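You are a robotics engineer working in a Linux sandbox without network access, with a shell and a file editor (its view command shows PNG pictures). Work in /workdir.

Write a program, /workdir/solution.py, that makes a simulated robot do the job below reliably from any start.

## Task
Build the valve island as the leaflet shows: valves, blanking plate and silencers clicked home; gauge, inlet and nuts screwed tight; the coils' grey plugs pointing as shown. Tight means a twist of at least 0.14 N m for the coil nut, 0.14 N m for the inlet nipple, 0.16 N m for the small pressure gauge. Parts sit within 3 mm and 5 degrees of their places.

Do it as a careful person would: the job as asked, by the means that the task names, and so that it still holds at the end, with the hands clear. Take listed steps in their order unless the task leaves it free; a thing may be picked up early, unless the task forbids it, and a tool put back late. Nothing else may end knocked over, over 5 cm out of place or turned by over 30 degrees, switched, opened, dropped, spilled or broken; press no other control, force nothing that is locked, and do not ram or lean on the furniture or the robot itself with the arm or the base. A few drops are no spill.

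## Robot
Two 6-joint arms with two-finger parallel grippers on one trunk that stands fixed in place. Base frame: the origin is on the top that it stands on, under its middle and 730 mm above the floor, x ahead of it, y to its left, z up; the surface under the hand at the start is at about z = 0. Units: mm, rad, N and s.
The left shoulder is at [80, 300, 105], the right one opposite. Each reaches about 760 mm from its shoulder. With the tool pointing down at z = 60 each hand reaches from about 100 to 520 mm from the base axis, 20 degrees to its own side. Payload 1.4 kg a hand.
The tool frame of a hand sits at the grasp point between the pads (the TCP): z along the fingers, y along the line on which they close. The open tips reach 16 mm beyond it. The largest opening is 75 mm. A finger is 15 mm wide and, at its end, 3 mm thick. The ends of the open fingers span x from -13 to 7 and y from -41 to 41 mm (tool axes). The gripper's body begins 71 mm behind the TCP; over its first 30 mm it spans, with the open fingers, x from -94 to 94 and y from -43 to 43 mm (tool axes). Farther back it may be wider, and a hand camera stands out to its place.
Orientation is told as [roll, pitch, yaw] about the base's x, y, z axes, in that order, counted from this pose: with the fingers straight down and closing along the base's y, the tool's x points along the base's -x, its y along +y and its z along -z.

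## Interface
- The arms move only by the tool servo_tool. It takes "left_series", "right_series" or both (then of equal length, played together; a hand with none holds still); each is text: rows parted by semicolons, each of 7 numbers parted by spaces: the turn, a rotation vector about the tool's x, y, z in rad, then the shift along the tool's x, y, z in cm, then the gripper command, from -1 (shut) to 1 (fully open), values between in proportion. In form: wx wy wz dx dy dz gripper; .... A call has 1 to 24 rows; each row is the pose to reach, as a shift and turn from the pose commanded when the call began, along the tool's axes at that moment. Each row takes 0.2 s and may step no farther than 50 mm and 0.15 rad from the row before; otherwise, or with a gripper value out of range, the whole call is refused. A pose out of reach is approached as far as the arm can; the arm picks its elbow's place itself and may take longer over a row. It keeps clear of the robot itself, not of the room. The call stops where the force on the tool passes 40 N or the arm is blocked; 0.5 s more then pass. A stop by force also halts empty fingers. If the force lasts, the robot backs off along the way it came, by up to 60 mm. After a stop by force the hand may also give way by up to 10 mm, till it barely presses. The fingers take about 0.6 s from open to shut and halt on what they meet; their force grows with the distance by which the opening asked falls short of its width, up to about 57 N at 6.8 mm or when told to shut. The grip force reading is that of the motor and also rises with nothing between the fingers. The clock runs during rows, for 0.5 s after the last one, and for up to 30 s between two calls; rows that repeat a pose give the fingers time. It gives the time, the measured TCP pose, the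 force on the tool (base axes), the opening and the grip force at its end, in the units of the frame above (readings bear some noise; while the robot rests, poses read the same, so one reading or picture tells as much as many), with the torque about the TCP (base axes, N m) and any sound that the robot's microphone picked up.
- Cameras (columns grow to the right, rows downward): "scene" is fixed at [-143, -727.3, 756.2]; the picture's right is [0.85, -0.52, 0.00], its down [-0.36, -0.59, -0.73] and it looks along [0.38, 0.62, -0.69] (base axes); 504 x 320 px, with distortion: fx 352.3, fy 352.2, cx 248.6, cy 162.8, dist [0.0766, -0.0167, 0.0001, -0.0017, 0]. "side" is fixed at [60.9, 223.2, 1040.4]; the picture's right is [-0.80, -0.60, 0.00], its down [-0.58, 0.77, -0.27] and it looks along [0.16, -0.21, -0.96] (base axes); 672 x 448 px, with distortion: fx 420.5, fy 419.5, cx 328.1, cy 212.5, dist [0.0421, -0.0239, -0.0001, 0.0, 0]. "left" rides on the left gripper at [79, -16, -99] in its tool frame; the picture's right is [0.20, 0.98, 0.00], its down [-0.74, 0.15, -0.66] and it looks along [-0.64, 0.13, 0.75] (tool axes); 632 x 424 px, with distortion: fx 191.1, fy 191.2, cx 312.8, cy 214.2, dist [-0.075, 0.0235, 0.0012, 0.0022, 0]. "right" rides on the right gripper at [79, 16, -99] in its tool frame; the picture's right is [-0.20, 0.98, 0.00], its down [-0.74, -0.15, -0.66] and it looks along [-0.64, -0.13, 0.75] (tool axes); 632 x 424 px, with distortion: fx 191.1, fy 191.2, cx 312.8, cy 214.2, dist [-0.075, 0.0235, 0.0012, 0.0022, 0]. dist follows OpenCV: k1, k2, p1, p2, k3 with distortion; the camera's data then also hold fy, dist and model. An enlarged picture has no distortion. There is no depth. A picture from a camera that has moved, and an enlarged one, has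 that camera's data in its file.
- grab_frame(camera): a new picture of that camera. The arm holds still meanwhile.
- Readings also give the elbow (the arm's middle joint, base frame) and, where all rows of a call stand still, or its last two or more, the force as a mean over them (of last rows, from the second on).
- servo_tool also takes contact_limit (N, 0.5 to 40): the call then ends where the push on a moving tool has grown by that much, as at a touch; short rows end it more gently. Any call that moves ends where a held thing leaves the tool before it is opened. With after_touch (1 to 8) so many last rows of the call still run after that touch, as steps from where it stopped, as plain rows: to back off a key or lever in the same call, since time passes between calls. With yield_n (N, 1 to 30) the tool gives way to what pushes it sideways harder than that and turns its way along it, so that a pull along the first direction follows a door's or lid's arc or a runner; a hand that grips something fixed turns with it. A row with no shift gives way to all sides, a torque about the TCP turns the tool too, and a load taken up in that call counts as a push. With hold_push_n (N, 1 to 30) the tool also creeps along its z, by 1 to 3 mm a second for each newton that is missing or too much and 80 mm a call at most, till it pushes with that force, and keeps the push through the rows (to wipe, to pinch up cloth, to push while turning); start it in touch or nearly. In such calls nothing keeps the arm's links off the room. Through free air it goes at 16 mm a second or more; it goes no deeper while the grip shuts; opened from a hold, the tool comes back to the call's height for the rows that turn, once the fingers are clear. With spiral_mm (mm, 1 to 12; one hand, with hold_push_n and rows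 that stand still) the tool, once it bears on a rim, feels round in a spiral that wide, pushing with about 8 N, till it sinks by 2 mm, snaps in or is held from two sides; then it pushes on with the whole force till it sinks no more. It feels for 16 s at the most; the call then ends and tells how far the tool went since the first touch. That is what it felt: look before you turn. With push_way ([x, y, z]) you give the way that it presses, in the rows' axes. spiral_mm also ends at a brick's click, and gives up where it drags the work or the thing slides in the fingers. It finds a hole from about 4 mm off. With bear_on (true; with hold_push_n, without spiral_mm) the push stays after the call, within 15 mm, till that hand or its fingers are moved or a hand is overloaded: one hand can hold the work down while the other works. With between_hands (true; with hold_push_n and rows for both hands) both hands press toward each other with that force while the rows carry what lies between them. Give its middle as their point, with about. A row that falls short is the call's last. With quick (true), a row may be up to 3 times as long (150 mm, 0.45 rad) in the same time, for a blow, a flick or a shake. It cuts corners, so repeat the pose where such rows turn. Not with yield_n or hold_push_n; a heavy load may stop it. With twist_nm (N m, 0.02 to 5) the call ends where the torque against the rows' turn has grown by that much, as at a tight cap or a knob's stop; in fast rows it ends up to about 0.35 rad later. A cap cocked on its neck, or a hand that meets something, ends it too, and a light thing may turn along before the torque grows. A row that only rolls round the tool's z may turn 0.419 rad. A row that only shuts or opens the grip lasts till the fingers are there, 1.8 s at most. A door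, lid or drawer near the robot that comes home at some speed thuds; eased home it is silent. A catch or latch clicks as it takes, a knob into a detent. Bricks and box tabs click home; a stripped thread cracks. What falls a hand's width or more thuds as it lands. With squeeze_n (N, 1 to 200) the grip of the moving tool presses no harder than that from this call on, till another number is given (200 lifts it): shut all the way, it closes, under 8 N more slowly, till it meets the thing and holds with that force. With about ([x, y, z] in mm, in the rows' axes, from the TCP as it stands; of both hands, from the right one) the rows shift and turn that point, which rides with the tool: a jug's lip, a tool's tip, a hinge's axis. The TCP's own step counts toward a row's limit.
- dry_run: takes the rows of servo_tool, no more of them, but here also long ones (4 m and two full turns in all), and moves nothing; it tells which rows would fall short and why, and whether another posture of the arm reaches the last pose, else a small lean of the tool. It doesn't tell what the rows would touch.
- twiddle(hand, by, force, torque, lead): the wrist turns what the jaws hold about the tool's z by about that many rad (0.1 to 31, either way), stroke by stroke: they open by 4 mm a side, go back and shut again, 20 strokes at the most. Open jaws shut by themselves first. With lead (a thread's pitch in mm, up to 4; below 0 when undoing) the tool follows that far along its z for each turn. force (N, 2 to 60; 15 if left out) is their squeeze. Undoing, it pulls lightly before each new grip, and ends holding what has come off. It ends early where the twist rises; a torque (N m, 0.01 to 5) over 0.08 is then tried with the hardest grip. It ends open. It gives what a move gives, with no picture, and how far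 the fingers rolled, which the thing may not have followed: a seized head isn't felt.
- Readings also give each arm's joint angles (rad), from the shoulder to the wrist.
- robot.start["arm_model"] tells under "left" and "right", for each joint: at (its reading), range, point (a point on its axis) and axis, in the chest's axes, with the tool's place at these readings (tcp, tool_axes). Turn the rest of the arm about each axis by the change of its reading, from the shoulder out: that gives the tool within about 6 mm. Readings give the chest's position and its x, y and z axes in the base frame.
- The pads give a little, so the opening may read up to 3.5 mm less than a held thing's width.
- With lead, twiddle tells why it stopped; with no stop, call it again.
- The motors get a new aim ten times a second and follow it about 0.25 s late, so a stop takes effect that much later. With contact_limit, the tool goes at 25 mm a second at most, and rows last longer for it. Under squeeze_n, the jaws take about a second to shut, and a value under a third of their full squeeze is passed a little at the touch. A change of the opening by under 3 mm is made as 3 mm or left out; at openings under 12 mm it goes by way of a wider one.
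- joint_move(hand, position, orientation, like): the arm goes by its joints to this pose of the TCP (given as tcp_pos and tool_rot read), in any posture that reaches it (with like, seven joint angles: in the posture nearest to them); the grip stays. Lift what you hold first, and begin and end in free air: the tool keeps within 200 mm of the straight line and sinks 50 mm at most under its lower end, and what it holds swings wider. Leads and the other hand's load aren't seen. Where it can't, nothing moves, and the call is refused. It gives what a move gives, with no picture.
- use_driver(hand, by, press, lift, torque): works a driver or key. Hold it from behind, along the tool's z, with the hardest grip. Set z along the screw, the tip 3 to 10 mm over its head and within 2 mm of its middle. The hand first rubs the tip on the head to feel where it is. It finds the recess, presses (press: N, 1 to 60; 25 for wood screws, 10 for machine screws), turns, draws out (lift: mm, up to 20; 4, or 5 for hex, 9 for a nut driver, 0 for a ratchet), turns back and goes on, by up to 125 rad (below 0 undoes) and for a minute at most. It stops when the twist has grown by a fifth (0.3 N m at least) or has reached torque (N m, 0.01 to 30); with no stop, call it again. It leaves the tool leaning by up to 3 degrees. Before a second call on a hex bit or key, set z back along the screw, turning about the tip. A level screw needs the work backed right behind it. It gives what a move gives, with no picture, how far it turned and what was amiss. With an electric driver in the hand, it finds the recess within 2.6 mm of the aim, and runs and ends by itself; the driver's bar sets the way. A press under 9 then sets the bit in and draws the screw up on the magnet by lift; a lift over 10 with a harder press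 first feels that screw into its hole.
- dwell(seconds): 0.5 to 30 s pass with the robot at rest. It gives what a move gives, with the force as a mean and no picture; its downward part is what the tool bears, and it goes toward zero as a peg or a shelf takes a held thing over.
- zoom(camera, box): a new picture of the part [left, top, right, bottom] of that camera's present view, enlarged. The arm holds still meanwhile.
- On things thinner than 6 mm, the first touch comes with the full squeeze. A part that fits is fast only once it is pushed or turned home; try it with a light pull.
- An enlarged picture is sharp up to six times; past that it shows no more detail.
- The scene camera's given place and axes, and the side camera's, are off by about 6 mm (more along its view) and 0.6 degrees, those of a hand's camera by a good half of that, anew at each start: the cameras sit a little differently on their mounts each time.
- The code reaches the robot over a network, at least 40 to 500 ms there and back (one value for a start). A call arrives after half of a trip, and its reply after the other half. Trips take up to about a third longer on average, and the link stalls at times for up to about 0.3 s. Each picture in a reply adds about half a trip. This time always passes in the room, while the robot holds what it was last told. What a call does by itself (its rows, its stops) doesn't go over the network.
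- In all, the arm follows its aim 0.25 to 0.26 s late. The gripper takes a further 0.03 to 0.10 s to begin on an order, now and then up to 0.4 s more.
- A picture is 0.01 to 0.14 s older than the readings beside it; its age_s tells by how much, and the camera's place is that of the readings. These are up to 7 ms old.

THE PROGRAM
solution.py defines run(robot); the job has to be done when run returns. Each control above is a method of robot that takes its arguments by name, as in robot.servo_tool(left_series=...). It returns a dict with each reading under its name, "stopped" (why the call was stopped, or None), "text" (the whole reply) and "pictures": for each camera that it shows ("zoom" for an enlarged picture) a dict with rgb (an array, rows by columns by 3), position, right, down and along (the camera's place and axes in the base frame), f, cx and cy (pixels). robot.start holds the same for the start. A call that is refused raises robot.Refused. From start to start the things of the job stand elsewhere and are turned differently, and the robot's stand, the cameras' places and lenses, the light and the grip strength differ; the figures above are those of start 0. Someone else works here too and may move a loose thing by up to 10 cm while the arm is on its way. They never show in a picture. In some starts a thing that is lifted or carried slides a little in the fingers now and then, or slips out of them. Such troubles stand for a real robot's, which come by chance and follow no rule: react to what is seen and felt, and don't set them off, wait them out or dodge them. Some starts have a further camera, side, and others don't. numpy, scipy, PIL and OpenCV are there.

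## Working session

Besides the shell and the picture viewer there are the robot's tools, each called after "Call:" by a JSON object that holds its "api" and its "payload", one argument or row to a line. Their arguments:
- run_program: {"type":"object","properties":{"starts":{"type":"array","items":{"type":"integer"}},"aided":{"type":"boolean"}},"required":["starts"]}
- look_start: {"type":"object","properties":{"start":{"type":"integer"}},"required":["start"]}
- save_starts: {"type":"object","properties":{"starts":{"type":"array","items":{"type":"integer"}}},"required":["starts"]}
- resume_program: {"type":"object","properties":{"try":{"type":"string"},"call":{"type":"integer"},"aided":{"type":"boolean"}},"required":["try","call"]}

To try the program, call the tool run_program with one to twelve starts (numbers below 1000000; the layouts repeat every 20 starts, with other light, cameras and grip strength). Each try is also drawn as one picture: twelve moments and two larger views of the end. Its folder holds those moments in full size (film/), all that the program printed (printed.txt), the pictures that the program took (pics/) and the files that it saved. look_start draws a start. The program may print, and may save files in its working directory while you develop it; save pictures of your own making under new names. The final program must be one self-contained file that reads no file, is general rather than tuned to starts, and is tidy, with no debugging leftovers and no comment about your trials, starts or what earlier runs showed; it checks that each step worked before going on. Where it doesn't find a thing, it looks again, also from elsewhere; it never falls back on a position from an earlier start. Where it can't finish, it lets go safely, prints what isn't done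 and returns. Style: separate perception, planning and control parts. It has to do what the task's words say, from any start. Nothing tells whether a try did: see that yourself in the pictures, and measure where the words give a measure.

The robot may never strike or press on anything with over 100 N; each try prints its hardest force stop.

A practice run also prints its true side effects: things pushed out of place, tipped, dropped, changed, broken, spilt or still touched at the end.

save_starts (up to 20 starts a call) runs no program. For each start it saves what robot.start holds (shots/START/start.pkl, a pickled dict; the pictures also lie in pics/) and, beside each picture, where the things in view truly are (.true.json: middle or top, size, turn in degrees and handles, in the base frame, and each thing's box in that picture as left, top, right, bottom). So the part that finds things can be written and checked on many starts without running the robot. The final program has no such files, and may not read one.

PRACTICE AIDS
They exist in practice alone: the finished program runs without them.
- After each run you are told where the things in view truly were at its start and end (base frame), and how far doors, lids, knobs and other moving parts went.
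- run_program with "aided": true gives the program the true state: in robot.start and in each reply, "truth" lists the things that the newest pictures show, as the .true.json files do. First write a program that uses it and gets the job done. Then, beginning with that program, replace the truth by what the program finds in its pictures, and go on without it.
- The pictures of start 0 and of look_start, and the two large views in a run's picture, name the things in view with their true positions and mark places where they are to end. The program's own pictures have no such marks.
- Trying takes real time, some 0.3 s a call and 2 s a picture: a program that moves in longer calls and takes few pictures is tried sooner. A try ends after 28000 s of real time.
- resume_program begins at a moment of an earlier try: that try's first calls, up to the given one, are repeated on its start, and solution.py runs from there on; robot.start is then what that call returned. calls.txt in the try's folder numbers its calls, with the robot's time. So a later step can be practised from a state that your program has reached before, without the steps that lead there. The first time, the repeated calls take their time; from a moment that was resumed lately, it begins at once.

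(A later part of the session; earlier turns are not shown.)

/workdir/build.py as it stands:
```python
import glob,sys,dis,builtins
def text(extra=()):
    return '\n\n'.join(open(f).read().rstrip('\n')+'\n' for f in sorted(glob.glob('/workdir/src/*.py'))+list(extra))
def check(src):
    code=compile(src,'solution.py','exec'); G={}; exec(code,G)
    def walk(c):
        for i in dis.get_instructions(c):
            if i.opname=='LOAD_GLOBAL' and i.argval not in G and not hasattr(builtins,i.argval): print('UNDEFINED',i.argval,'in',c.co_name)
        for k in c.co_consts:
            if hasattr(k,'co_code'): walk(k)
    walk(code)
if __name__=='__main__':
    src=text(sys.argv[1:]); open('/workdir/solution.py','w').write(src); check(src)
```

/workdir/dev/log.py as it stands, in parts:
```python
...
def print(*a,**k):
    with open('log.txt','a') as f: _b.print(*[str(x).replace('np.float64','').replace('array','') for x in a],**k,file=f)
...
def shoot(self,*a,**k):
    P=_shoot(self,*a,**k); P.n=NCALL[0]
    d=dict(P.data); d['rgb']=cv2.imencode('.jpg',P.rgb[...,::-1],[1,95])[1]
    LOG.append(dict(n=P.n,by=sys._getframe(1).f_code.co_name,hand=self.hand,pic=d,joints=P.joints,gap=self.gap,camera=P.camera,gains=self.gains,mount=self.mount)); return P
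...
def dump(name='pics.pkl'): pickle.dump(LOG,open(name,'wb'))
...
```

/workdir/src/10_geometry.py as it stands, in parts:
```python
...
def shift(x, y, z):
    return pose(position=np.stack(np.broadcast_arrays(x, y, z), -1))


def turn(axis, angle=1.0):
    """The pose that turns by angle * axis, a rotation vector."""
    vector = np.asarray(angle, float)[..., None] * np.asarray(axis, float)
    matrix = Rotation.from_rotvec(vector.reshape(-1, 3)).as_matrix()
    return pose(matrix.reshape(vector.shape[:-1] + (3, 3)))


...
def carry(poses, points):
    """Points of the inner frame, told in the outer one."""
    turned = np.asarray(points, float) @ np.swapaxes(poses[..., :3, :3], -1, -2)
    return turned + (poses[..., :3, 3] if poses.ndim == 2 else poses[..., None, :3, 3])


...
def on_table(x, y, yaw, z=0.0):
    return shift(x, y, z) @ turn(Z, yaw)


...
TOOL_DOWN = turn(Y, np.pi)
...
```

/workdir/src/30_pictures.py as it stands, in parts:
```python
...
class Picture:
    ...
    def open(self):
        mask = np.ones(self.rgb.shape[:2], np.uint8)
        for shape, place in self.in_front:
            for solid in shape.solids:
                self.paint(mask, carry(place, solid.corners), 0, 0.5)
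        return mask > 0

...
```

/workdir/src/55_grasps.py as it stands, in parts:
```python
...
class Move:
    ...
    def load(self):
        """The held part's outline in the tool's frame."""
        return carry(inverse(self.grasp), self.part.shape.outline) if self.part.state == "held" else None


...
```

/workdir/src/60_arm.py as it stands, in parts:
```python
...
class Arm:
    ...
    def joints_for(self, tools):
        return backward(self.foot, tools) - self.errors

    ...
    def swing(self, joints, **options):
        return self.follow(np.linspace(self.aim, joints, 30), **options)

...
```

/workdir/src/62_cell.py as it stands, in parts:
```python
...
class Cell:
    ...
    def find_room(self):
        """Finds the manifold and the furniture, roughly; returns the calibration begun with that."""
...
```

```bash
cd /workdir && ls runs/009_start40 runs/009_start40/pics | head -40; cat dev/e3.py | head -50; python - <<'E'
import json
for n in (9,10):
    d=json.load(open(f'shots/{n}/pics/000_scene.true.json'))
    print(type(d)); 
    L=d if isinstance(d,list) else d.get('things',d)
    for t in L: print(t if 'eaf' in str(t) else '',end='')
    print([t.get('name') for t in L] if isinstance(L,list) else list(L))
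E
```

```text
runs/009_start40:
calls.txt
film
film.png
parts.pkl
pics
printed.txt
solution.py

runs/009_start40/pics:
000_left.json
000_left.png
000_right.json
000_right.png
000_scene.json
000_scene.png
000_side.json
000_side.png
003_zoom.json
003_zoom.png
005_zoom.json
005_zoom.png
008_zoom.json
008_zoom.png
010_zoom.json
010_zoom.png
012_zoom.json
012_zoom.png
014_zoom.json
014_zoom.png
017_zoom.json
017_zoom.png
019_zoom.json
019_zoom.png
021_zoom.json
021_zoom.png
024_zoom.json
024_zoom.png
026_zoom.json
026_zoom.png
def run(robot):
    rng=np.random.default_rng(1); out=[]
    arms=[Arm(robot,'left'),Arm(robot,'right')]
    for a in arms: a.swing(folded(a.side*.3),hold=2)
    a=arms[0]
    try:
        for mode,n in(('self',350),('pole',150)):
            a.swing(a.joints_for(P_(a,260,0 if mode=='self' else .7,150,0)),hold=2); T0=forward(a.foot,a.aim); k=0
            while k<n:
                d=rng.normal(size=2)*.4
                if mode=='self': T=P_(a,rng.uniform(40,190),rng.uniform(-.6,.6),rng.uniform(10,220),rng.uniform(-2.05,2.05),*d)
                else: T=P_(a,rng.uniform(200,380),rng.uniform(1.2,1.75),rng.uniform(10,220),rng.uniform(-2.05,2.05),*d)
                s=between(T0,T); u=np.linspace(0,1,30)[:,None]; q=backward(a.foot,T0@as_pose(u*s))
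                if joint_margin(q).min()<.02 or np.abs(np.diff(q,axis=0)).max()>.3: continue
                k+=1; r=robot.dry_run(left_series=' '.join('%.5f'%v for v in np.r_[s[3:],s[:3]/10,1]))
                out.append((mode,T0,s,r['text']))
                if k<4: print(r['text'][-300:], list(r.keys())[:8])
        q=a.joints_for(P_(a,300,.2,150,.5,.2,.1)); T=forward(a.foot,q)
        for dz in(0,1):
            r=a.note(robot.joint_move(hand='left',position=list(T[:3,3]+dz),orientation=list(Rotation.from_matrix((T@inverse(TOOL_DOWN))[:3,:3]).as_euler('xyz'))))
            print(r['time_s'],r['text'][-200:]); a.aim=backward(a.foot,moved(T,[dz]*3)); print(a.joints-a.aim); a.shake(); print(a.joints-a.aim)
    finally: pickle.dump(out,open('dry.pkl','wb'))
<class 'dict'>
['valve manifold', 'solenoid coil', 'solenoid coil', 'solenoid coil', 'blue valve', 'coil nut', 'red valve', 'coil nut', 'green valve', 'coil nut', 'blanking plate', 'silencer', 'silencer', 'inlet nipple', 'small pressure gauge', 'valve board']
<class 'dict'>
['valve manifold', 'solenoid coil', 'solenoid coil', 'solenoid coil', 'blue valve', 'coil nut', 'red valve', 'coil nut', 'green valve', 'coil nut', 'blanking plate', 'silencer', 'silencer', 'inlet nipple', 'small pressure gauge', 'valve board']
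```

```bash
cd /workdir && cat src/27_kinds.py src/62_cell.py
```

```text
# ======================================================================================
# Geometry: the kinds of parts, and where the leaflet puts them
# ======================================================================================

@dataclass(eq=False)
class Kind:
    name: str
    shape: Shape
    colours: tuple                    # the materials that give it away from afar
    ups: list                         # its directions that point up when it rests
    stands: list                      # those of them in which it may be set down
    slack: float                      # the tilt from which it settles into them by itself
    grips: list                       # (point, closing direction, width)
    twins: list = ()                  # turns that change its looks but little
    flips: list = ()                  # turns, other than about z, that change nothing
    body: Shape = None                # what bears on table and pads, if not the shape as it looks

    def __post_init__(self):
        self.body = self.body or self.shape

    @cached_property
    def turns(self):
        """All turns that change nothing."""
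        turns = turn(Z, circle_steps(min(self.shape.folds, 24)))
        return np.concatenate([turns, *[turns @ flip for flip in self.flips]])


def half_turns(centre, *axes):
    return [shift(*centre) @ turn(axis, np.pi) @ inverse(shift(*centre)) for axis in axes]


def valve_kind(name, colour):
    grips = [((0, y, 18), X, 24.2) for y in (-12, 0, 12)] + [((0, 0, z), Y, 57.5) for z in (15, 20)]
    return Kind(name, valve_shape(colour), (colour,), [Z, X, -X, Y, -Y], [Z, X, -X], 0.26,
                [*grips, ((0, STEM, 45), Y, 8.9)], half_turns((0, 0, 15), X, Y, Z))


BLUE_VALVE, RED_VALVE, GREEN_VALVE = (valve_kind(f"{name} valve", colour) for name, colour
                                      in (("blue", BLUE), ("red", RED), ("green", GREEN)))
COIL_KIND = Kind("coil", COIL, (BLACK,), [Z, X, -X, -Z, Y], [Z, X, -X, Y], 0.26,
                 [((0, 0, 14), X, 23), ((0, 0, 19), X, 23), ((0, 7.875, 17), Y, 42.65),
                  ((0, -5, 14), Z, 26.9)],
                 half_turns((0, 0, 14), Y))
PLATE_KIND = Kind("blanking plate", PLATE, (BLACK,), [Z, X, -Z], [Z, X], 0.3,
                  [((0, 0, z), Y, 57.4) for z in (4, 8, 12)] + [((0, y, 9), X, 24.2) for y in (-12, 0, 12)]
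                  + [((0, 0, 8), Z, 15.3)], half_turns((0, 0, 8), Y))
NUT_KIND = Kind("coil nut", NUT, (BRASS,), [Z, X], [Z], 0.4, [((0, 0, 7), Y, 20.45), ((0, 0, 6), Z, 11.6)],
                flips=half_turns((0, 0, 6), X))
SILENCER_KIND = Kind("silencer", SILENCER, (WHITE,), [X], [X], 0.0,
                     [*[((0, 0, z), Y, 14.85) for z in (30, 39, 22, 15, 45)], ((0, 0, 25), Z, 49)])
NIPPLE_KIND = Kind("inlet nipple", NIPPLE, (BRASS,), [X, Z], [Z, X], 0.0,
                   [*[((0, 0, 29), way, 11.3) for way in turn(Z, circle_steps(24)[:4])[:, :3, 0]],
                    ((0, 0, 37), Y, 11.3), ((0, 0, 15), X, 19.95), ((0, 0, 15), Y, 22.4),
                    ((0, 0, 21), Z, 41.6), ((3, 0, 21), Z, 41.6)],
                   [*half_turns((0, 0, 17), X), turn(Z, np.pi / 6)], body=NIPPLE_BODY)
GAUGE_LEANING = unit([0.73, 0, 0.68])
GAUGE_KIND = Kind("gauge", GAUGE, (WHITE, BLACK), [Z, GAUGE_LEANING, X, -Z], [GAUGE_LEANING, X], 0.13,
                  [((0, 0, 26), Y, 39.7), ((0, 0, 17.6), Z, 35.05)])


@dataclass(eq=False)
class Seat:
    """Where a part belongs, in the manifold's frame, and how it gets there."""

    kind: Kind
    at: tuple
    way: str                          # "screw", "click" or "slide"
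    travel: float                     # from the first touch to home
    lean: float                       # the most by which the tool may lean from the part's axis
    torque: float = 0.0               # N m that count as tight
    wrench: tuple = None              # the TCP's height on the part, and the width, for tightening

    @property
    def centred(self):
        return shift(*self.at)


# The leaflet's steps, in its order.  Stems and grey plugs point away from the blue tag.
VALVE_STATIONS = [STATIONS[index] for index in (0, 1, 3)]
SEATS = [
    Seat(GAUGE_KIND, (GAUGE_PORT, 0, TOP - 7.5), "screw", 7.5, 0.0, 0.16, (35, 39.7)),
    Seat(NIPPLE_KIND, (INLET_PORT, 0, TOP - 8), "screw", 8, 0.0, 0.14, (27.5, 23)),
    *[Seat(SILENCER_KIND, (SILENCER_PORT, y, TOP - 11.7), "click", 11.2, 0.95) for y in (21, -21)],
    Seat(BLUE_VALVE, (STATIONS[0], 0, TOP), "click", 8, 0.3),
    Seat(RED_VALVE, (STATIONS[1], 0, TOP), "click", 8, 0.3),
    Seat(PLATE_KIND, (STATIONS[2], 0, TOP), "click", 8, 0.3),
    Seat(GREEN_VALVE, (STATIONS[3], 0, TOP), "click", 8, 0.3),
    *[Seat(COIL_KIND, (x, STEM, TOP + VALVE_HEIGHT), "slide", 37, 0.45) for x in VALVE_STATIONS],
    *[Seat(NUT_KIND, (x, STEM, TOP + VALVE_HEIGHT + COIL_HEIGHT), "screw", 9, 0.0, 0.14, (20.5, 20.45))
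      for x in VALVE_STATIONS],
]
NEEDED = Counter(seat.kind for seat in SEATS)


def seats_of(kind):
    return [seat for seat in SEATS if seat.kind is kind]


@dataclass(eq=False)
class Thing:
    """A shape at a pose.  Parts have a kind; they are loose, held or fitted."""

    shape: Shape
    place: np.ndarray
    kind: Kind = None
    state: str = "loose"
    seat: Seat = None
    surprises: int = 0                # how often it has looked otherwise than thought, as it lies

    @property
    def centre(self):
        return carry(self.place, self.shape.centre)

    def __iter__(self):
        return iter((self.shape, self.place))
# ======================================================================================
# Control: both arms in the scene; looking round
# ======================================================================================

NEAR_BOX, WIDE_BOX = (130, 0, 490, 240), (66, 0, 566, 332)


class Cell:
    def __init__(self, robot):
        self.arms = [Arm(robot, "left"), Arm(robot, "right")]
        self.scene = Scene(self.arms)

    def other(self, arm):
        return self.arms[arm is self.arms[0]]

    def relief(self, arm, without=(), added=()):
        idle = self.other(arm)
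        parked = (PARKED_ARM, on_table(*idle.foot[:2], idle.parking[0]))
        return Relief([*self.scene.obstacles(without), *added, parked])

    def reliefs(self, without=(), added=()):
        return {arm: self.relief(arm, without, added) for arm in self.arms}

    def park(self, arm):
        if norm(arm.aim - arm.parking) > 0.05:
            self.travel(arm, arm.parking, self.relief(arm))

    def go(self, arm, joints, relief, load=None):
        self.park(self.other(arm))
        self.travel(arm, joints, relief, load)

    def travel(self, arm, joints, relief, load=None):
        path = None if joints is None else Route(arm, joints, relief, load).plan()
        if path is None:
            raise Setback("there is no free way")
        stopped = arm.follow(path, 35.0 if load is None else 20.0, hold=2)["stopped"]
        if stopped:
            raise Setback(f"the {arm.hand} arm was stopped: {stopped}")

    def photograph(self, arm, postures, targets, span):
        """Yields a picture of each target, from its posture."""
        relief = self.relief(arm)
        for index in tour(np.reshape(postures, (-1, 6)), arm.aim):
            with suppress(Setback):
                self.go(arm, postures[index], relief)
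                yield arm.shoot(targets[index], span)

    def first_look(self, arm, aside):
        """Finds the camera on the hand; then pictures of the middle of the table and of the room."""
        def lookout(heading, out, height, lean, box):
            place = on_table(*arm.foot[:2], -arm.side * heading) @ shift(out, 0, height)
            arm.swing(arm.joints_for(place @ turn(Y, -lean) @ TOOL_DOWN), hold=2)
            return arm.shoot(box=box)

        arm.swing(folded(-0.2 * arm.side), hold=2)
        fingers = []
        for opening in (20, OPEN):
            arm.set_opening(opening)
            fingers.insert(0, (arm.shoot(carry(arm.tool, [0, 0, -8]), 42), arm.gap))
        arm.mount = find_mount(fingers, arm.given_mount)
        pictures = [lookout(0.95 - aside, 215, 200, aside, NEAR_BOX), lookout(0.7, 250, 230, 0.35 + aside, WIDE_BOX),
                    lookout(aside, 230, 230, 0.2, WIDE_BOX)]
        arm.swing(arm.parking)
        arm.gains = white_balance([arm.lens["rgb"], *(picture.rgb for picture in pictures)])
        for picture in pictures:
            picture.gains = arm.gains
        return pictures

    def find_room(self):
        """Finds the manifold and the furniture, roughly; returns the calibration begun with that."""
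        scene = self.scene
        for arm in self.arms:
            arm.swing(arm.parking)
        for aside in (0.0, 0.15, -0.1):
            pictures = [self.first_look(arm, aside) for arm in self.arms]
            fits = [find_manifold(own[0]) for own in pictures]
            best = max(fits, key=lambda fit: fit.share)
            if best.share < 0.55:
                continue
            scene.manifold, calibration = Thing(MANIFOLD, levelled(best.place)), Calibration(self.arms)
            for own, fit in zip(pictures, fits):
                if fit is best or (fit.share > 0.65 and MANIFOLD.apart(fit.place, best.place) < 90):
                    calibration.add(own[0], scene.manifold, fit)
            calibration.solve()
            if self.find_furniture([picture for own in pictures for picture in own[1:]]):
                return calibration, [picture for own in pictures for picture in own[1:]]
        raise Setback("the manifold and the boards are not in sight")

    def find_furniture(self, pictures):
        scene = self.scene
        for picture in pictures:
            picture.camera = picture.arm.tool_at(picture.joints) @ picture.arm.mount
        boards = [find_board(arm.side, [picture for picture in pictures if picture.arm is arm])
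                  for arm in self.arms]
        if all(boards):
            scene.boards, scene.table = boards, find_table(boards, pictures)
            scene.leaflet = find_leaflet(pictures) or scene.leaflet
        return all(boards)

    def calibrate(self, arm, calibration):
        """Looks at the manifold from postures that differ as much as can be."""
        manifold, relief, postures, targets = self.scene.manifold, self.relief(arm), [], []
        for x, distance in grid_of([-60, 60], [200, 270]).reshape(-1, 2):
            target = carry(manifold.place, [x, 0, TOP])
            found, _ = viewpoints(arm, target, distance, relief, (0.2, 0.5, 0.8))
            postures, targets = [*postures, *found], targets + [target] * len(found)
        chosen = spread_out(np.array(postures) * [2, 2, 2, 1.5, 1.5, 1], 10)
        for picture in self.photograph(arm, np.array(postures)[chosen], np.array(targets)[chosen], 90):
            fit = find_manifold(picture, manifold.place)
            if fit.share > 0.6:
                calibration.add(picture, manifold, fit)
                calibration.solve()

    def survey(self, arm, targets, views=2):
        """Wide pictures of places on the table, each from unlike sides."""
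        relief, postures, aims = self.relief(arm), [], []
        for target in targets:
            found, sights = viewpoints(arm, target, 270, relief, (0.25, 0.5, 0.75))
            for bearing in RANDOM.random() * np.pi + circle_steps(views) if len(found) else ():
                wanted = unit(Z + 0.55 * turn(Z, bearing)[:3, 0])
                postures.append(found[(norm(sights - wanted) + 0.05 * np.abs(found[:, 5])).argmin()])
                aims.append(target)
        return list(self.photograph(arm, postures, aims, 125))

    def survey_all(self):
        x, y, _ = np.mean([board.place[:3, 3] for board in self.scene.boards], 0)
        return [picture for arm in self.arms for picture in self.survey(
            arm, grid_of(x + np.array([-85, 95]), y + arm.side * np.array([100, 240, 380, 500]), [10]).reshape(-1, 3))]

    def views_of(self, arm, point, distance, span, load=None):
        """Yields pictures of a point: from near where the arm is, then from elsewhere."""
        relief = self.relief(arm)
        postures, _ = viewpoints(arm, point, distance, relief, load=load)
        for index in spread_out(postures, 3, norm(postures - arm.aim).argmin()) if len(postures) else ():
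            self.go(arm, postures[index], relief, load)
            yield arm.shoot(point, span)

    def find_manifold_again(self, arm, load=None):
        scene = self.scene
        for picture in self.views_of(arm, scene.manifold.centre, 240, 140, load):
            for near in (scene.manifold.place, None):
                fit = find_manifold(picture, near, scene.island)
                if fit.share > 0.6:
                    return scene.move_manifold(levelled(fit.place))
        raise Setback("the manifold is not in sight")

    def search(self, spots=()):
        """Looks for missing parts round these spots, then everywhere."""
        for spot in spots:
            arm = min(self.arms, key=lambda arm: norm(arm.foot - spot))
            self.scene.update(self.survey(arm, [spot * [1, 1, 0] + 10 * Z], 5))
            if not self.scene.missing():
                return
        self.scene.update(self.survey_all())

    def explore(self):
        """Calibrates both arms and finds everything on the table."""
        scene = self.scene
        calibration, wide = self.find_room()
        for arm in self.arms:
            self.calibrate(arm, calibration)
        self.find_furniture(wide)
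        pictures = self.survey_all()
        for picture, board in product(pictures + wide, scene.boards):
            fit = fit_edges(board.shape, board.place, [picture], (5, 3, 1.5, 0.8), information(8, 0.03))
            if fit.length > 400 and fit.share > 0.55:
                calibration.add(picture, board, fit)
        calibration.solve()
        for picture in pictures:
            picture.camera = picture.arm.tool_at(picture.joints) @ picture.arm.mount
        scene.update(pictures)
        scene.unexplored = []
```

```bash
cd /workdir && sed -n '/^def run/,$p' runs/009_start40/solution.py | head -60; grep -n "LEAFLET" src/*.py; sed -n '/def shoot/,/return/p' src/60_arm.py; cat dev/log.py | head -120
```

```text
def run(robot):
    S=robot.start; pics=[]; arms=[A(robot,'left'),A(robot,'right')]
    for a in arms:
        sg=1 if a.h=='left' else -1
        def P(r,phi,z,roll,tilt=0): return pose(rot([0,0,-sg*phi])@rot([0,-tilt,0])@rot([0,0,roll])@DOWN,[60+r*np.cos(phi),sg*(300-r*np.sin(phi)),z])
        a.jm(P(300,0,155,0))
        for k,T in enumerate([P(320,f,150,1.6) for f in(-.45,0.05,.55,1.0)]+[P(210,f,160,0) for f in(1.1,.5,-.2)]+[P(320,f,150,-1.6) for f in(-.45,.05,.55,1.0)]+[P(330,.75,200,0,.45)]):
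            a.jm(T); pics.append(dict(hand=a.h,tag='survey' if k<11 else 'leaf',r=a.last,pic=a.zoom([130,0,490,240] if k<11 else [130,20,490,260])))
        a.jm(P(300,0,155,0))
    if abs(S['pictures']['scene']['position'][0]+9.4)<15 and abs(S['pictures']['scene']['position'][1]+155)<15:
      R=arms[1]
      for roll in(0,np.pi/2,-np.pi/2):
        T=pose(rot([0,0,0.93])@rot([0,-1.97,0])@rot([0,0,roll])@DOWN,[350,30,350])
        R.jm(T)
        for g in(1,-1):
            R.rows([T,T],g)
            p=S['pictures']['scene']; uv=project(p,apply(T,[0,0,-70]))[0]
            z=robot.zoom(camera='scene',box=[int(uv[0]-60),int(uv[1]-60),int(uv[0]+60),int(uv[1]+60)])['pictures']['zoom']; z['rgb']=cv2.imencode('.png',z['rgb'])[1]
            pics.append(dict(hand='scene',tag='gripper',r=R.last,pic=z))
    pickle.dump(dict(log=pics,start=S),open('parts.pkl','wb'))
src/25_models.py:33:LEAFLET = Shape([Solid([(x, y, z) for x, z in ((0, 1), (149, 259), (149, 1)) for y in (-210, 210)],
src/40_finding.py:63:    fit = find_flat(LEAFLET, seeds, pictures)
src/40_finding.py:64:    return Thing(LEAFLET, levelled(fit.place)) if fit.share > 0.45 else None
    def shoot(self, point=None, span=60.0, box=None):
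        """A picture of `span` mm to each side of a point, or of a box of the camera's view."""
        camera = self.tool @ self.mount
        width, height = self.lens["rgb"].shape[1::-1]
        if box is None:
            local = carry(inverse(camera), point)
            slope = local[:2] / max(local[2], 20)
            bend = 1 + np.polyval([self.lens["dist"][1], self.lens["dist"][0], 0], min(slope @ slope, 2))
            middle = slope * bend * self.lens["f"] + [self.lens["cx"], self.lens["cy"]]
            half = np.clip(span * self.lens["f"] * norm(local) / max(local[2], 20) ** 2, 36, 200)
            half = np.array([1.5, 1]) * 2 * round(half / 2)
            middle = np.rint(middle).clip(half, [width, height] - half)
            box = (*(middle - half), *(middle + half))
        data = self.robot.zoom(camera=self.hand, box=[int(edge) for edge in box])["pictures"]["zoom"]
        picture = Picture(data, camera, self.gains)
        picture.arm, picture.joints, picture.data = self, self.joints.copy(), data
        picture.in_front = [(hand_in_view(round(self.gap, 1)), inverse(self.mount))]
        return picture
import pickle, time, os, sys
sys.path.insert(0,'/workdir/tools')
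import builtins as _b
T0=time.time(); NCALL=[0]; LOG=[]
def print(*a,**k):
    with open('log.txt','a') as f: _b.print(*[str(x).replace('np.float64','').replace('array','') for x in a],**k,file=f)
np.set_printoptions(precision=2,suppress=True,linewidth=190)
class Counted:
    def __init__(s,r): s._r=r; s.start=r.start; s.Refused=r.Refused
    def __getattr__(s,n):
        def f(**k):
            NCALL[0]+=1; return getattr(s._r,n)(**k)
        return f
_shoot=Arm.shoot
def shoot(self,*a,**k):
    P=_shoot(self,*a,**k); P.n=NCALL[0]
    d=dict(P.data); d['rgb']=cv2.imencode('.jpg',P.rgb[...,::-1],[1,95])[1]
    LOG.append(dict(n=P.n,by=sys._getframe(1).f_code.co_name,hand=self.hand,pic=d,joints=P.joints,gap=self.gap,camera=P.camera,gains=self.gains,mount=self.mount)); return P
Arm.shoot=shoot
def dump(name='pics.pkl'): pickle.dump(LOG,open(name,'wb'))
def kname(t): return t.kind.name if t.kind else {id(MANIFOLD):'MANIFOLD',id(VALVE_BOARD):'VALVE_BOARD',id(FITTINGS_BOARD):'FITTINGS_BOARD',id(LEAFLET):'LEAFLET',id(TABLE_TOP):'TABLE_TOP'}[id(t.shape)]
def save_state(cell,name):
    sc=cell.scene; th=lambda t:t and (kname(t),t.place,t.state,SEATS.index(t.seat) if t.seat else None)
    pickle.dump(dict(n=NCALL[0],arms=[{k:v for k,v in vars(a).items() if k not in('robot',)} for a in cell.arms],boards=[th(b) for b in sc.boards],leaflet=th(sc.leaflet),table=th(sc.table),manifold=th(sc.manifold),parts=[th(p) for p in sc.parts],clutter=sc.clutter),open(name+'.st','wb'))
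    open('states.txt','a').write('state %s call %d\n'%(name,NCALL[0]))
def load_state(robot,f):
    D=pickle.load(open(f,'rb')); C_=globals().get('_Cell',Cell); cell=C_.__new__(C_); cell.arms=[]; NCALL[0]=D['n']
    for d in D['arms']: a=Arm.__new__(Arm); vars(a).update(d); a.mishaps=[]; a.robot=robot; cell.arms.append(a)
    sc=cell.scene=Scene(cell.arms); K={k.name:k for k in NEEDED}
    th=lambda t:t and (Thing(K[t[0]].shape,t[1],K[t[0]],t[2],None if t[3] is None else SEATS[t[3]]) if t[0] in K else Thing(globals()[t[0]],t[1]))
    sc.boards=[th(b) for b in D['boards']]; sc.leaflet,sc.table,sc.manifold=th(D['leaflet']),th(D['table']),th(D['manifold']); sc.parts=[th(p) for p in D['parts']]; sc.clutter=D['clutter']; sc.unexplored=[]
    return cell
def start_no(): return int(os.getcwd().split('start')[-1].split('_')[0])
def mid(p): return carry(p.place,(p.shape.corners.min(0)+p.shape.corners.max(0))/2)
def check_found(sc):
    from truth import truth
    used=set(); E=[]
    for t in truth(start_no()%20):
        if max(t['size'])>100: continue
        c=[p for p in sc.parts if p.kind.name.split()[-1] in t['name'].split()[-1] and norm(mid(p)-t['centre'])<14]
        if not c: print('   MISS',t['name'],t['centre'],t['tilt']); continue
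        p=c[0]; used.add(id(p)); dt=np.degrees(tilt_of(p.place))-t['tilt']; E.append(mid(p)-t['centre'])
        if p.kind is NUT_KIND: dt=min(abs(dt),abs(180-np.degrees(tilt_of(p.place))-t['tilt']))
        if abs(dt)>8: print('   TILT',t['name'],t['centre'],t['tilt'],round(dt))
    for p in sc.parts:
        if id(p) not in used: print('   FALSE',p.kind.name,mid(p))
    print('   found',len(sc.parts),'err',np.mean(E,0),np.abs(E-np.mean(E,0)).max(0))
def show(tag,P,things):
    im=np.ascontiguousarray(P.rgb[...,::-1])
    for n,(sh,place) in enumerate(things):
        C=inverse(P.camera)@place; Q=carry(C,sh.points[sh.visible_edges(inverse(C)[:3,3])]); Q=Q[Q[:,2]>10]
        for u,v in P.pixels(Q):
            if abs(u)<5000 and abs(v)<5000: cv2.circle(im,(int(round(u*16)),int(round(v*16))),12,((255,0,255),(0,255,255),(255,255,0))[min(n,2)],-1,cv2.LINE_AA,4)
    os.makedirs('s',exist_ok=True); cv2.imwrite('s/%04d_%s.jpg'%(P.n,tag),im)
def said(r):
    import re
    return ' | '.join(l for l in r['text'].split('\n') if not re.match(r'(time_s|left_|right_|chest)',l))[:300]
```

```bash
cd /workdir && cat > dev/e10.py <<'E'
def run(robot):
    cell=Cell(robot); cell.find_room(); sc=cell.scene; out=[]
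    for arm in cell.arms:
        for heading in (0.7,):
            place = on_table(*arm.foot[:2], -arm.side * heading) @ shift(250, 0, 230)
            arm.swing(arm.joints_for(place @ turn(Y, -0.6) @ TOOL_DOWN), hold=2)
            for y in (-140,0,140):
                for u in (0.25,0.7):
                    pt=carry(sc.leaflet.place,[149*u,y,259*u]); P=arm.shoot(pt,75)
                    out.append((P.data,P.camera))
            arm.swing(arm.parking)
    pickle.dump((out,sc.leaflet.place),open('leaf.pkl','wb'))
E
python build.py dev/log.py dev/e10.py
```

```text
(no output)
```

Call:
{"api": "run_program", "payload": {
  "starts": [9,10,11,12,13],
  "aided": true
}}

```text
start 9: the program ran to its end; ended at 52 s after 42 calls; force stops 0; side effects: none; picture: runs/038_start9/film.png
truly, at the start (base frame, mm): valve manifold middle [303.0, 49.0, 20.0], turned 1.0 degrees; solenoid coil middle [378.0, 336.0, 23.0], turned 41.0 degrees; solenoid coil middle [501.0, 419.0, 16.0], turned -95.0 degrees; solenoid coil middle [458.0, 233.0, 23.0], turned -121.0 degrees; blue valve middle [276.0, 246.0, 22.0], turned 129.0 degrees; coil nut middle [258.0, -241.0, 15.0], turned -82.0 degrees; red valve middle [282.0, 407.0, 22.0], turned 9.0 degrees; coil nut middle [327.0, -173.0, 11.0], turned -27.0 degrees; green valve middle [311.0, 312.0, 43.0], turned -88.0 degrees; coil nut middle [490.0, -407.0, 15.0], turned 67.0 degrees; blanking plate middle [329.0, -356.0, 17.0], turned -91.0 degrees; silencer middle [509.0, -293.0, 8.0], turned 14.0 degrees; silencer middle [417.0, -195.0, 17.0], turned -116.0 degrees; inlet nipple middle [377.0, -211.0, 19.0], turned 83.0 degrees; small pressure gauge middle [387.0, -342.0, 24.0], turned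 18.0 degrees; valve board middle [356.0, 314.0, 10.0], turned -88.0 degrees
truly, at the end (base frame, mm): valve manifold middle [303.0, 49.0, 20.0], turned 1.0 degrees; solenoid coil middle [378.0, 336.0, 23.0], turned 41.0 degrees; solenoid coil middle [501.0, 419.0, 16.0], turned -95.0 degrees; solenoid coil middle [458.0, 233.0, 23.0], turned -121.0 degrees; blue valve middle [276.0, 246.0, 22.0], turned 129.0 degrees; coil nut middle [258.0, -241.0, 15.0], turned -82.0 degrees; red valve middle [282.0, 407.0, 22.0], turned 9.0 degrees; coil nut middle [327.0, -173.0, 11.0], turned -27.0 degrees; green valve middle [311.0, 312.0, 43.0], turned -88.0 degrees; coil nut middle [490.0, -407.0, 15.0], turned 67.0 degrees; blanking plate middle [329.0, -356.0, 17.0], turned -91.0 degrees; silencer middle [509.0, -293.0, 8.0], turned 14.0 degrees; silencer middle [417.0, -195.0, 17.0], turned -116.0 degrees; inlet nipple middle [377.0, -211.0, 19.0], turned 83.0 degrees; small pressure gauge middle [387.0, -342.0, 24.0], turned 18.0 degrees; valve board middle [356.0, 314.0, 10.0], turned -88.0 degrees

start 10: the program ran to its end; ended at 49 s after 42 calls; force stops 0; side effects: none; picture: runs/038_start10/film.png
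truly, at the start (base frame, mm): valve manifold middle [232.0, 6.0, 20.0], turned 139.0 degrees; solenoid coil middle [404.0, 426.0, 23.0], turned -50.0 degrees; solenoid coil middle [361.0, 363.0, 23.0], turned -162.0 degrees; solenoid coil middle [443.0, 278.0, 23.0], turned 3.0 degrees; blue valve middle [247.0, 237.0, 22.0], turned 166.0 degrees; coil nut middle [252.0, -191.0, 10.0], turned -171.0 degrees; red valve middle [205.0, 434.0, 22.0], turned 90.0 degrees; coil nut middle [211.0, -161.0, 6.0], turned -68.0 degrees; green valve middle [273.0, 310.0, 43.0], turned -90.0 degrees; coil nut middle [339.0, -393.0, 15.0], turned -5.0 degrees; blanking plate middle [443.0, -260.0, 17.0], turned -124.0 degrees; silencer middle [450.0, -414.0, 17.0], turned 82.0 degrees; silencer middle [422.0, -208.0, 17.0], turned 172.0 degrees; inlet nipple middle [338.0, -235.0, 19.0], turned -5.0 degrees; small pressure gauge middle [286.0, -390.0, 27.0], turned 174.0 degrees; valve board middle [318.0, 310.0, 10.0], turned -90.0 degrees
truly, at the end (base frame, mm): valve manifold middle [232.0, 6.0, 20.0], turned 139.0 degrees; solenoid coil middle [404.0, 426.0, 23.0], turned -50.0 degrees; solenoid coil middle [361.0, 363.0, 23.0], turned -162.0 degrees; solenoid coil middle [443.0, 278.0, 23.0], turned 3.0 degrees; blue valve middle [247.0, 237.0, 22.0], turned 166.0 degrees; coil nut middle [252.0, -191.0, 10.0], turned -171.0 degrees; red valve middle [205.0, 434.0, 22.0], turned 90.0 degrees; coil nut middle [211.0, -161.0, 6.0], turned -68.0 degrees; green valve middle [273.0, 310.0, 43.0], turned -90.0 degrees; coil nut middle [339.0, -393.0, 15.0], turned -5.0 degrees; blanking plate middle [443.0, -260.0, 17.0], turned -124.0 degrees; silencer middle [450.0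, -414.0, 17.0], turned 82.0 degrees; silencer middle [422.0, -208.0, 17.0], turned 172.0 degrees; inlet nipple middle [338.0, -235.0, 19.0], turned -5.0 degrees; small pressure gauge middle [286.0, -390.0, 27.0], turned 174.0 degrees; fittings board middle [323.0, -324.0, 13.0], turned -84.0 degrees

start 11: the program ran to its end; ended at 58 s after 42 calls; force stops 0; side effects: none; picture: runs/038_start11/film.png
truly, at the start (base frame, mm): valve manifold middle [370.0, -76.0, 20.0], turned -173.0 degrees; solenoid coil middle [457.0, 316.0, 23.0], turned -13.0 degrees; solenoid coil middle [467.0, 213.0, 23.0], turned 2.0 degrees; solenoid coil middle [414.0, 158.0, 23.0], turned -19.0 degrees; blue valve middle [285.0, 143.0, 23.0], turned -90.0 degrees; coil nut middle [262.0, -225.0, 6.0], turned 30.0 degrees; red valve middle [267.0, 390.0, 22.0], turned 83.0 degrees; coil nut middle [285.0, -292.0, 15.0], turned -143.0 degrees; green valve middle [295.0, 226.0, 22.0], turned 101.0 degrees; coil nut middle [371.0, -392.0, 15.0], turned 151.0 degrees; blanking plate middle [490.0, -290.0, 17.0], turned -88.0 degrees; silencer middle [352.0, -474.0, 17.0], turned -60.0 degrees; silencer middle [379.0, -289.0, 17.0], turned -137.0 degrees; inlet nipple middle [499.0, -353.0, 19.0], turned -33.0 degrees; small pressure gauge middle [500.0, -483.0, 27.0], turned -29.0 degrees; valve board middle [365.0, 265.0, 10.0], turned -90.0 degrees
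truly, at the end (base frame, mm): valve manifold middle [370.0, -76.0, 20.0], turned -173.0 degrees; solenoid coil middle [457.0, 316.0, 23.0], turned -13.0 degrees; solenoid coil middle [467.0, 213.0, 23.0], turned 2.0 degrees; solenoid coil middle [414.0, 158.0, 23.0], turned -19.0 degrees; blue valve middle [285.0, 143.0, 23.0], turned -90.0 degrees; coil nut middle [262.0, -225.0, 6.0], turned 30.0 degrees; red valve middle [267.0, 390.0, 22.0], turned 83.0 degrees; coil nut middle [285.0, -292.0, 15.0], turned -143.0 degrees; green valve middle [295.0, 226.0, 22.0], turned 101.0 degrees; coil nut middle [371.0, -392.0, 15.0], turned 151.0 degrees; blanking plate middle [490.0, -290.0, 17.0], turned -88.0 degrees; silencer middle [352.0, -474.0, 17.0], turned -60.0 degrees; silencer middle [379.0, -289.0, 17.0], turned -137.0 degrees; inlet nipple middle [499.0, -353.0, 19.0], turned -33.0 degrees; small pressure gauge middle [500.0, -483.0, 27.0], turned -29.0 degrees; black plug middle [256.0, 429.0, 7.0], turned 90.0 degrees

start 12: the program ran to its end; ended at 46 s after 42 calls; force stops 0; side effects: none; picture: runs/038_start12/film.png
truly, at the start (base frame, mm): valve manifold middle [317.0, -1.0, 20.0], turned 139.0 degrees; solenoid coil middle [506.0, 458.0, 12.0], turned -40.0 degrees; solenoid coil middle [413.0, 352.0, 23.0], turned -119.0 degrees; solenoid coil middle [425.0, 216.0, 23.0], turned -135.0 degrees; blue valve middle [342.0, 226.0, 22.0], turned 27.0 degrees; coil nut middle [316.0, -192.0, 15.0], turned -30.0 degrees; red valve middle [267.0, 410.0, 22.0], turned -14.0 degrees; coil nut middle [263.0, -231.0, 15.0], turned -52.0 degrees; green valve middle [334.0, 298.0, 22.0], turned -4.0 degrees; coil nut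 middle [414.0, -441.0, 11.0], turned -100.0 degrees; blanking plate middle [465.0, -204.0, 17.0], turned 21.0 degrees; silencer middle [411.0, -201.0, 17.0], turned -179.0 degrees; silencer middle [384.0, -277.0, 17.0], turned 63.0 degrees; inlet nipple middle [392.0, -340.0, 19.0], turned 165.0 degrees; small pressure gauge middle [463.0, -298.0, 27.0], turned -5.0 degrees; valve board middle [365.0, 315.0, 10.0], turned -90.0 degrees
truly, at the end (base frame, mm): valve manifold middle [317.0, -1.0, 20.0], turned 139.0 degrees; solenoid coil middle [506.0, 458.0, 12.0], turned -40.0 degrees; solenoid coil middle [413.0, 352.0, 23.0], turned -119.0 degrees; solenoid coil middle [425.0, 216.0, 23.0], turned -135.0 degrees; blue valve middle [342.0, 226.0, 22.0], turned 27.0 degrees; coil nut middle [316.0, -192.0, 15.0], turned -30.0 degrees; red valve middle [267.0, 410.0, 22.0], turned -14.0 degrees; coil nut middle [263.0, -231.0, 15.0], turned -52.0 degrees; green valve middle [334.0, 298.0, 22.0], turned -4.0 degrees; coil nut middle [414.0, -441.0, 11.0], turned -100.0 degrees; blanking plate middle [465.0, -204.0, 17.0], turned 21.0 degrees; silencer middle [411.0, -201.0, 17.0], turned -179.0 degrees; silencer middle [384.0, -277.0, 17.0], turned 63.0 degrees; inlet nipple middle [392.0, -340.0, 19.0], turned 165.0 degrees; small pressure gauge middle [463.0, -298.0, 27.0], turned -5.0 degrees; fittings board middle [364.0, -308.0, 13.0], turned -92.0 degrees

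start 13: the program ran to its end; ended at 45 s after 42 calls; force stops 0; side effects: none; picture: runs/038_start13/film.png
truly, at the start (base frame, mm): valve manifold middle [224.0, -122.0, 20.0], turned 175.0 degrees; solenoid coil middle [381.0, 246.0, 23.0], turned -116.0 degrees; solenoid coil middle [357.0, 139.0, 23.0], turned -179.0 degrees; solenoid coil middle [316.0, 252.0, 23.0], turned 97.0 degrees; blue valve middle [249.0, 64.0, 22.0], turned -4.0 degrees; coil nut middle [161.0, -397.0, 15.0], turned -24.0 degrees; red valve middle [171.0, 209.0, 22.0], turned -147.0 degrees; coil nut middle [221.0, -368.0, 15.0], turned -152.0 degrees; green valve middle [235.0, 162.0, 43.0], turned -93.0 degrees; coil nut middle [384.0, -357.0, 15.0], turned 82.0 degrees; blanking plate middle [240.0, -581.0, 17.0], turned -158.0 degrees; silencer middle [302.0, -576.0, 17.0], turned -175.0 degrees; silencer middle [320.0, -315.0, 10.0], turned 176.0 degrees; inlet nipple middle [293.0, -488.0, 19.0], turned 169.0 degrees; small pressure gauge middle [374.0, -444.0, 27.0], turned -56.0 degrees; fittings board middle [264.0, -460.0, 13.0], turned -87.0 degrees
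truly, at the end (base frame, mm): valve manifold middle [224.0, -122.0, 20.0], turned 175.0 degrees; solenoid coil middle [381.0, 246.0, 23.0], turned -116.0 degrees; solenoid coil middle [357.0, 139.0, 23.0], turned -179.0 degrees; solenoid coil middle [316.0, 252.0, 23.0], turned 97.0 degrees; blue valve middle [249.0, 64.0, 22.0], turned -4.0 degrees; coil nut middle [161.0, -397.0, 15.0], turned -24.0 degrees; red valve middle [171.0, 209.0, 22.0], turned -147.0 degrees; coil nut middle [221.0, -368.0, 15.0], turned -152.0 degrees; green valve middle [235.0, 162.0, 43.0], turned -93.0 degrees; coil nut middle [384.0, -357.0, 15.0], turned 82.0 degrees; blanking plate middle [240.0, -581.0, 17.0], turned -158.0 degrees; silencer middle [302.0, -576.0, 17.0], turned -175.0 degrees; silencer middle [320.0, -315.0, 10.0], turned 176.0 degrees; inlet nipple middle [293.0, -488.0, 19.0], turned 169.0 degrees; small pressure gauge middle [374.0, -444.0, 27.0], turned -56.0 degrees; black hose middle [261.0, 347.0, 4.0]
```

Call:
{"api": "run_program", "payload": {
  "starts": [14,15,16,17,18],
  "aided": true
}}

```text
start 14: the program ran to its end; ended at 57 s after 42 calls; force stops 0; side effects: none; picture: runs/039_start14/film.png
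truly, at the start (base frame, mm): valve manifold middle [359.0, 11.0, 20.0], turned 113.0 degrees; solenoid coil middle [359.0, 263.0, 23.0], turned 46.0 degrees; solenoid coil middle [388.0, 436.0, 23.0], turned -60.0 degrees; solenoid coil middle [477.0, 327.0, 23.0], turned -158.0 degrees; blue valve middle [294.0, 232.0, 22.0], turned 54.0 degrees; coil nut middle [278.0, -203.0, 15.0], turned 11.0 degrees; red valve middle [252.0, 369.0, 22.0], turned -138.0 degrees; coil nut middle [339.0, -266.0, 15.0], turned 151.0 degrees; green valve middle [320.0, 315.0, 43.0], turned -90.0 degrees; coil nut middle [385.0, -174.0, 11.0], turned 39.0 degrees; blanking plate middle [319.0, -350.0, 17.0], turned 105.0 degrees; silencer middle [465.0, -201.0, 17.0], turned 161.0 degrees; silencer middle [466.0, -324.0, 17.0], turned 168.0 degrees; inlet nipple middle [390.0, -425.0, 19.0], turned 158.0 degrees; small pressure gauge middle [487.0, -384.0, 27.0], turned 115.0 degrees; valve board middle [365.0, 315.0, 10.0], turned -90.0 degrees
truly, at the end (base frame, mm): valve manifold middle [359.0, 11.0, 20.0], turned 113.0 degrees; solenoid coil middle [359.0, 263.0, 23.0], turned 46.0 degrees; solenoid coil middle [388.0, 436.0, 23.0], turned -60.0 degrees; solenoid coil middle [477.0, 327.0, 23.0], turned -158.0 degrees; blue valve middle [294.0, 232.0, 22.0], turned 54.0 degrees; coil nut middle [278.0, -203.0, 15.0], turned 11.0 degrees; red valve middle [252.0, 369.0, 22.0], turned -138.0 degrees; coil nut middle [339.0, -266.0, 15.0], turned 151.0 degrees; green valve middle [320.0, 315.0, 43.0], turned -90.0 degrees; coil nut middle [385.0, -174.0, 11.0], turned 39.0 degrees; blanking plate middle [319.0, -350.0, 17.0], turned 105.0 degrees; silencer middle [465.0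, -201.0, 17.0], turned 161.0 degrees; silencer middle [466.0, -324.0, 17.0], turned 168.0 degrees; inlet nipple middle [390.0, -425.0, 19.0], turned 158.0 degrees; small pressure gauge middle [487.0, -384.0, 27.0], turned 115.0 degrees; valve board middle [365.0, 315.0, 10.0], turned -90.0 degrees

start 15: the program ran to its end; ended at 46 s after 43 calls; force stops 0; side effects: none; picture: runs/039_start15/film.png
truly, at the start (base frame, mm): valve manifold middle [289.0, 45.0, 20.0], turned -9.0 degrees; solenoid coil middle [416.0, 412.0, 23.0], turned 146.0 degrees; solenoid coil middle [395.0, 267.0, 23.0], turned 134.0 degrees; solenoid coil middle [330.0, 286.0, 23.0], turned -171.0 degrees; blue valve middle [263.0, 246.0, 22.0], turned -114.0 degrees; coil nut middle [235.0, -139.0, 15.0], turned -100.0 degrees; red valve middle [275.0, 457.0, 22.0], turned 153.0 degrees; green valve middle [252.0, 335.0, 22.0], turned 89.0 degrees; coil nut middle [452.0, -146.0, 11.0], turned 151.0 degrees; blanking plate middle [270.0, -335.0, 17.0], turned -90.0 degrees; silencer middle [303.0, -283.0, 17.0], turned 53.0 degrees; silencer middle [253.0, -277.0, 17.0], turned 11.0 degrees; inlet nipple middle [422.0, -266.0, 19.0], turned 160.0 degrees; small pressure gauge middle [288.0, -413.0, 20.0], turned -4.0 degrees; fittings board middle [315.0, -255.0, 13.0], turned -90.0 degrees; valve board middle [317.0, 361.0, 10.0], turned -89.0 degrees
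truly, at the end (base frame, mm): valve manifold middle [289.0, 45.0, 20.0], turned -9.0 degrees; solenoid coil middle [416.0, 412.0, 23.0], turned 146.0 degrees; solenoid coil middle [395.0, 267.0, 23.0], turned 134.0 degrees; solenoid coil middle [330.0, 286.0, 23.0], turned -171.0 degrees; blue valve middle [263.0, 246.0, 22.0], turned -114.0 degrees; red valve middle [275.0, 457.0, 22.0], turned 153.0 degrees; coil nut middle [268.0, -186.0, 15.0], turned -150.0 degrees; green valve middle [252.0, 335.0, 22.0], turned 89.0 degrees; coil nut middle [452.0, -146.0, 11.0], turned 151.0 degrees; blanking plate middle [270.0, -335.0, 17.0], turned -90.0 degrees; silencer middle [303.0, -283.0, 17.0], turned 53.0 degrees; silencer middle [253.0, -277.0, 17.0], turned 11.0 degrees; inlet nipple middle [422.0, -266.0, 19.0], turned 160.0 degrees; small pressure gauge middle [288.0, -413.0, 20.0], turned -4.0 degrees; valve board middle [317.0, 361.0, 10.0], turned -89.0 degrees; fittings board middle [315.0, -255.0, 13.0], turned -90.0 degrees

start 16: the program ran to its end; ended at 86 s after 66 calls; force stops 0; side effects: none; picture: runs/039_start16/film.png
truly, at the start (base frame, mm): valve manifold middle [307.0, 20.0, 20.0], turned -174.0 degrees; solenoid coil middle [343.0, 190.0, 23.0], turned -126.0 degrees; solenoid coil middle [426.0, 227.0, 23.0], turned -169.0 degrees; solenoid coil middle [408.0, 431.0, 23.0], turned -103.0 degrees; blue valve middle [245.0, 165.0, 13.0], turned -90.0 degrees; coil nut middle [247.0, -286.0, 15.0], turned -109.0 degrees; red valve middle [216.0, 354.0, 22.0], turned 87.0 degrees; coil nut middle [224.0, -212.0, 15.0], turned 48.0 degrees; green valve middle [228.0, 263.0, 22.0], turned -143.0 degrees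; coil nut middle [395.0, -319.0, 15.0], turned -109.0 degrees; blanking plate middle [331.0, -268.0, 17.0], turned 173.0 degrees; silencer middle [359.0, -195.0, 16.0], turned 25.0 degrees; silencer middle [279.0, -430.0, 17.0], turned -43.0 degrees; inlet nipple middle [292.0, -364.0, 19.0], turned 158.0 degrees; small pressure gauge middle [432.0, -422.0, 27.0], turned -140.0 degrees; fittings board middle [310.0, -314.0, 13.0], turned -93.0 degrees
truly, at the end (base frame, mm): valve manifold middle [307.0, 20.0, 20.0], turned -174.0 degrees; solenoid coil middle [343.0, 190.0, 23.0], turned -126.0 degrees; solenoid coil middle [426.0, 227.0, 23.0], turned -169.0 degrees; solenoid coil middle [408.0, 431.0, 23.0], turned -103.0 degrees; blue valve middle [245.0, 165.0, 13.0], turned -90.0 degrees; coil nut middle [247.0, -286.0, 15.0], turned -109.0 degrees; red valve middle [216.0, 354.0, 22.0], turned 87.0 degrees; coil nut middle [224.0, -212.0, 15.0], turned 48.0 degrees; green valve middle [228.0, 263.0, 22.0], turned -143.0 degrees; coil nut middle [395.0, -319.0, 15.0], turned -109.0 degrees; blanking plate middle [331.0, -268.0, 17.0], turned 173.0 degrees; silencer middle [359.0, -195.0, 16.0], turned 25.0 degrees; silencer middle [279.0, -430.0, 17.0], turned -43.0 degrees; inlet nipple middle [292.0, -364.0, 19.0], turned 158.0 degrees; small pressure gauge middle [432.0, -422.0, 27.0], turned -140.0 degrees; fittings board middle [310.0, -314.0, 13.0], turned -93.0 degrees

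start 17: the program ran to its end; ended at 53 s after 42 calls; force stops 0; side effects: none; picture: runs/039_start17/film.png
truly, at the start (base frame, mm): valve manifold middle [286.0, -60.0, 20.0], turned -42.0 degrees; solenoid coil middle [462.0, 129.0, 16.0], turned 33.0 degrees; solenoid coil middle [438.0, 305.0, 23.0], turned 147.0 degrees; solenoid coil middle [446.0, 238.0, 23.0], turned -121.0 degrees; blue valve middle [307.0, 176.0, 22.0], turned -95.0 degrees; coil nut middle [274.0, -335.0, 15.0], turned 174.0 degrees; red valve middle [308.0, 292.0, 22.0], turned -110.0 degrees; coil nut middle [311.0, -244.0, 15.0], turned -14.0 degrees; green valve middle [307.0, 240.0, 22.0], turned 86.0 degrees; coil nut middle [404.0, -488.0, 11.0], turned 10.0 degrees; blanking plate middle [338.0, -431.0, 17.0], turned -71.0 degrees; silencer middle [458.0, -513.0, 8.0], turned -62.0 degrees; silencer middle [444.0, -356.0, 17.0], turned 161.0 degrees; inlet nipple middle [369.0, -255.0, 19.0], turned 78.0 degrees; small pressure gauge middle [362.0, -328.0, 27.0], turned 94.0 degrees; valve board middle [350.0, 269.0, 10.0], turned -90.0 degrees
truly, at the end (base frame, mm): valve manifold middle [286.0, -60.0, 20.0], turned -42.0 degrees; solenoid coil middle [462.0, 129.0, 16.0], turned 33.0 degrees; solenoid coil middle [438.0, 305.0, 23.0], turned 147.0 degrees; solenoid coil middle [446.0, 238.0, 23.0], turned -121.0 degrees; blue valve middle [307.0, 176.0, 22.0], turned -95.0 degrees; coil nut middle [274.0, -335.0, 15.0], turned 174.0 degrees; red valve middle [308.0, 292.0, 22.0], turned -110.0 degrees; coil nut middle [311.0, -244.0, 15.0], turned -14.0 degrees; green valve middle [307.0, 240.0, 22.0], turned 86.0 degrees; coil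 nut middle [404.0, -488.0, 11.0], turned 10.0 degrees; blanking plate middle [338.0, -431.0, 17.0], turned -71.0 degrees; silencer middle [458.0, -513.0, 8.0], turned -62.0 degrees; silencer middle [444.0, -356.0, 17.0], turned 161.0 degrees; inlet nipple middle [369.0, -255.0, 19.0], turned 78.0 degrees; small pressure gauge middle [362.0, -328.0, 27.0], turned 94.0 degrees; black plug middle [256.0, 429.0, 7.0], turned 90.0 degrees

start 18: the program ran to its end; ended at 46 s after 42 calls; force stops 0; side effects: none; picture: runs/039_start18/film.png
truly, at the start (base frame, mm): valve manifold middle [291.0, -67.0, 20.0], turned 177.0 degrees; solenoid coil middle [470.0, 360.0, 16.0], turned 34.0 degrees; solenoid coil middle [405.0, 363.0, 15.0], turned 106.0 degrees; solenoid coil middle [386.0, 160.0, 23.0], turned 100.0 degrees; blue valve middle [293.0, 167.0, 22.0], turned 132.0 degrees; coil nut middle [268.0, -306.0, 15.0], turned -59.0 degrees; red valve middle [281.0, 314.0, 22.0], turned 10.0 degrees; coil nut middle [269.0, -370.0, 15.0], turned 13.0 degrees; green valve middle [332.0, 69.0, 17.0], turned -90.0 degrees; coil nut middle [363.0, -301.0, 15.0], turned 43.0 degrees; blanking plate middle [307.0, -527.0, 16.0], turned 32.0 degrees; silencer middle [382.0, -456.0, 17.0], turned 94.0 degrees; silencer middle [540.0, -317.0, 8.0], turned -48.0 degrees; inlet nipple middle [325.0, -447.0, 19.0], turned 173.0 degrees; small pressure gauge middle [529.0, -396.0, 20.0], turned -87.0 degrees; valve board middle [365.0, 215.0, 10.0], turned -90.0 degrees
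truly, at the end (base frame, mm): valve manifold middle [291.0, -67.0, 20.0], turned 177.0 degrees; solenoid coil middle [470.0, 360.0, 16.0], turned 34.0 degrees; solenoid coil middle [405.0, 363.0, 15.0], turned 106.0 degrees; solenoid coil middle [386.0, 160.0, 23.0], turned 100.0 degrees; blue valve middle [293.0, 167.0, 22.0], turned 132.0 degrees; coil nut middle [268.0, -306.0, 15.0], turned -59.0 degrees; red valve middle [281.0, 314.0, 22.0], turned 10.0 degrees; coil nut middle [269.0, -370.0, 15.0], turned 13.0 degrees; green valve middle [332.0, 69.0, 17.0], turned -90.0 degrees; coil nut middle [363.0, -301.0, 15.0], turned 43.0 degrees; blanking plate middle [307.0, -527.0, 16.0], turned 32.0 degrees; silencer middle [382.0, -456.0, 17.0], turned 94.0 degrees; silencer middle [540.0, -317.0, 8.0], turned -48.0 degrees; inlet nipple middle [325.0, -447.0, 19.0], turned 173.0 degrees; small pressure gauge middle [529.0, -396.0, 20.0], turned -87.0 degrees; black plug middle [255.0, 379.0, 7.0], turned 90.0 degrees
```

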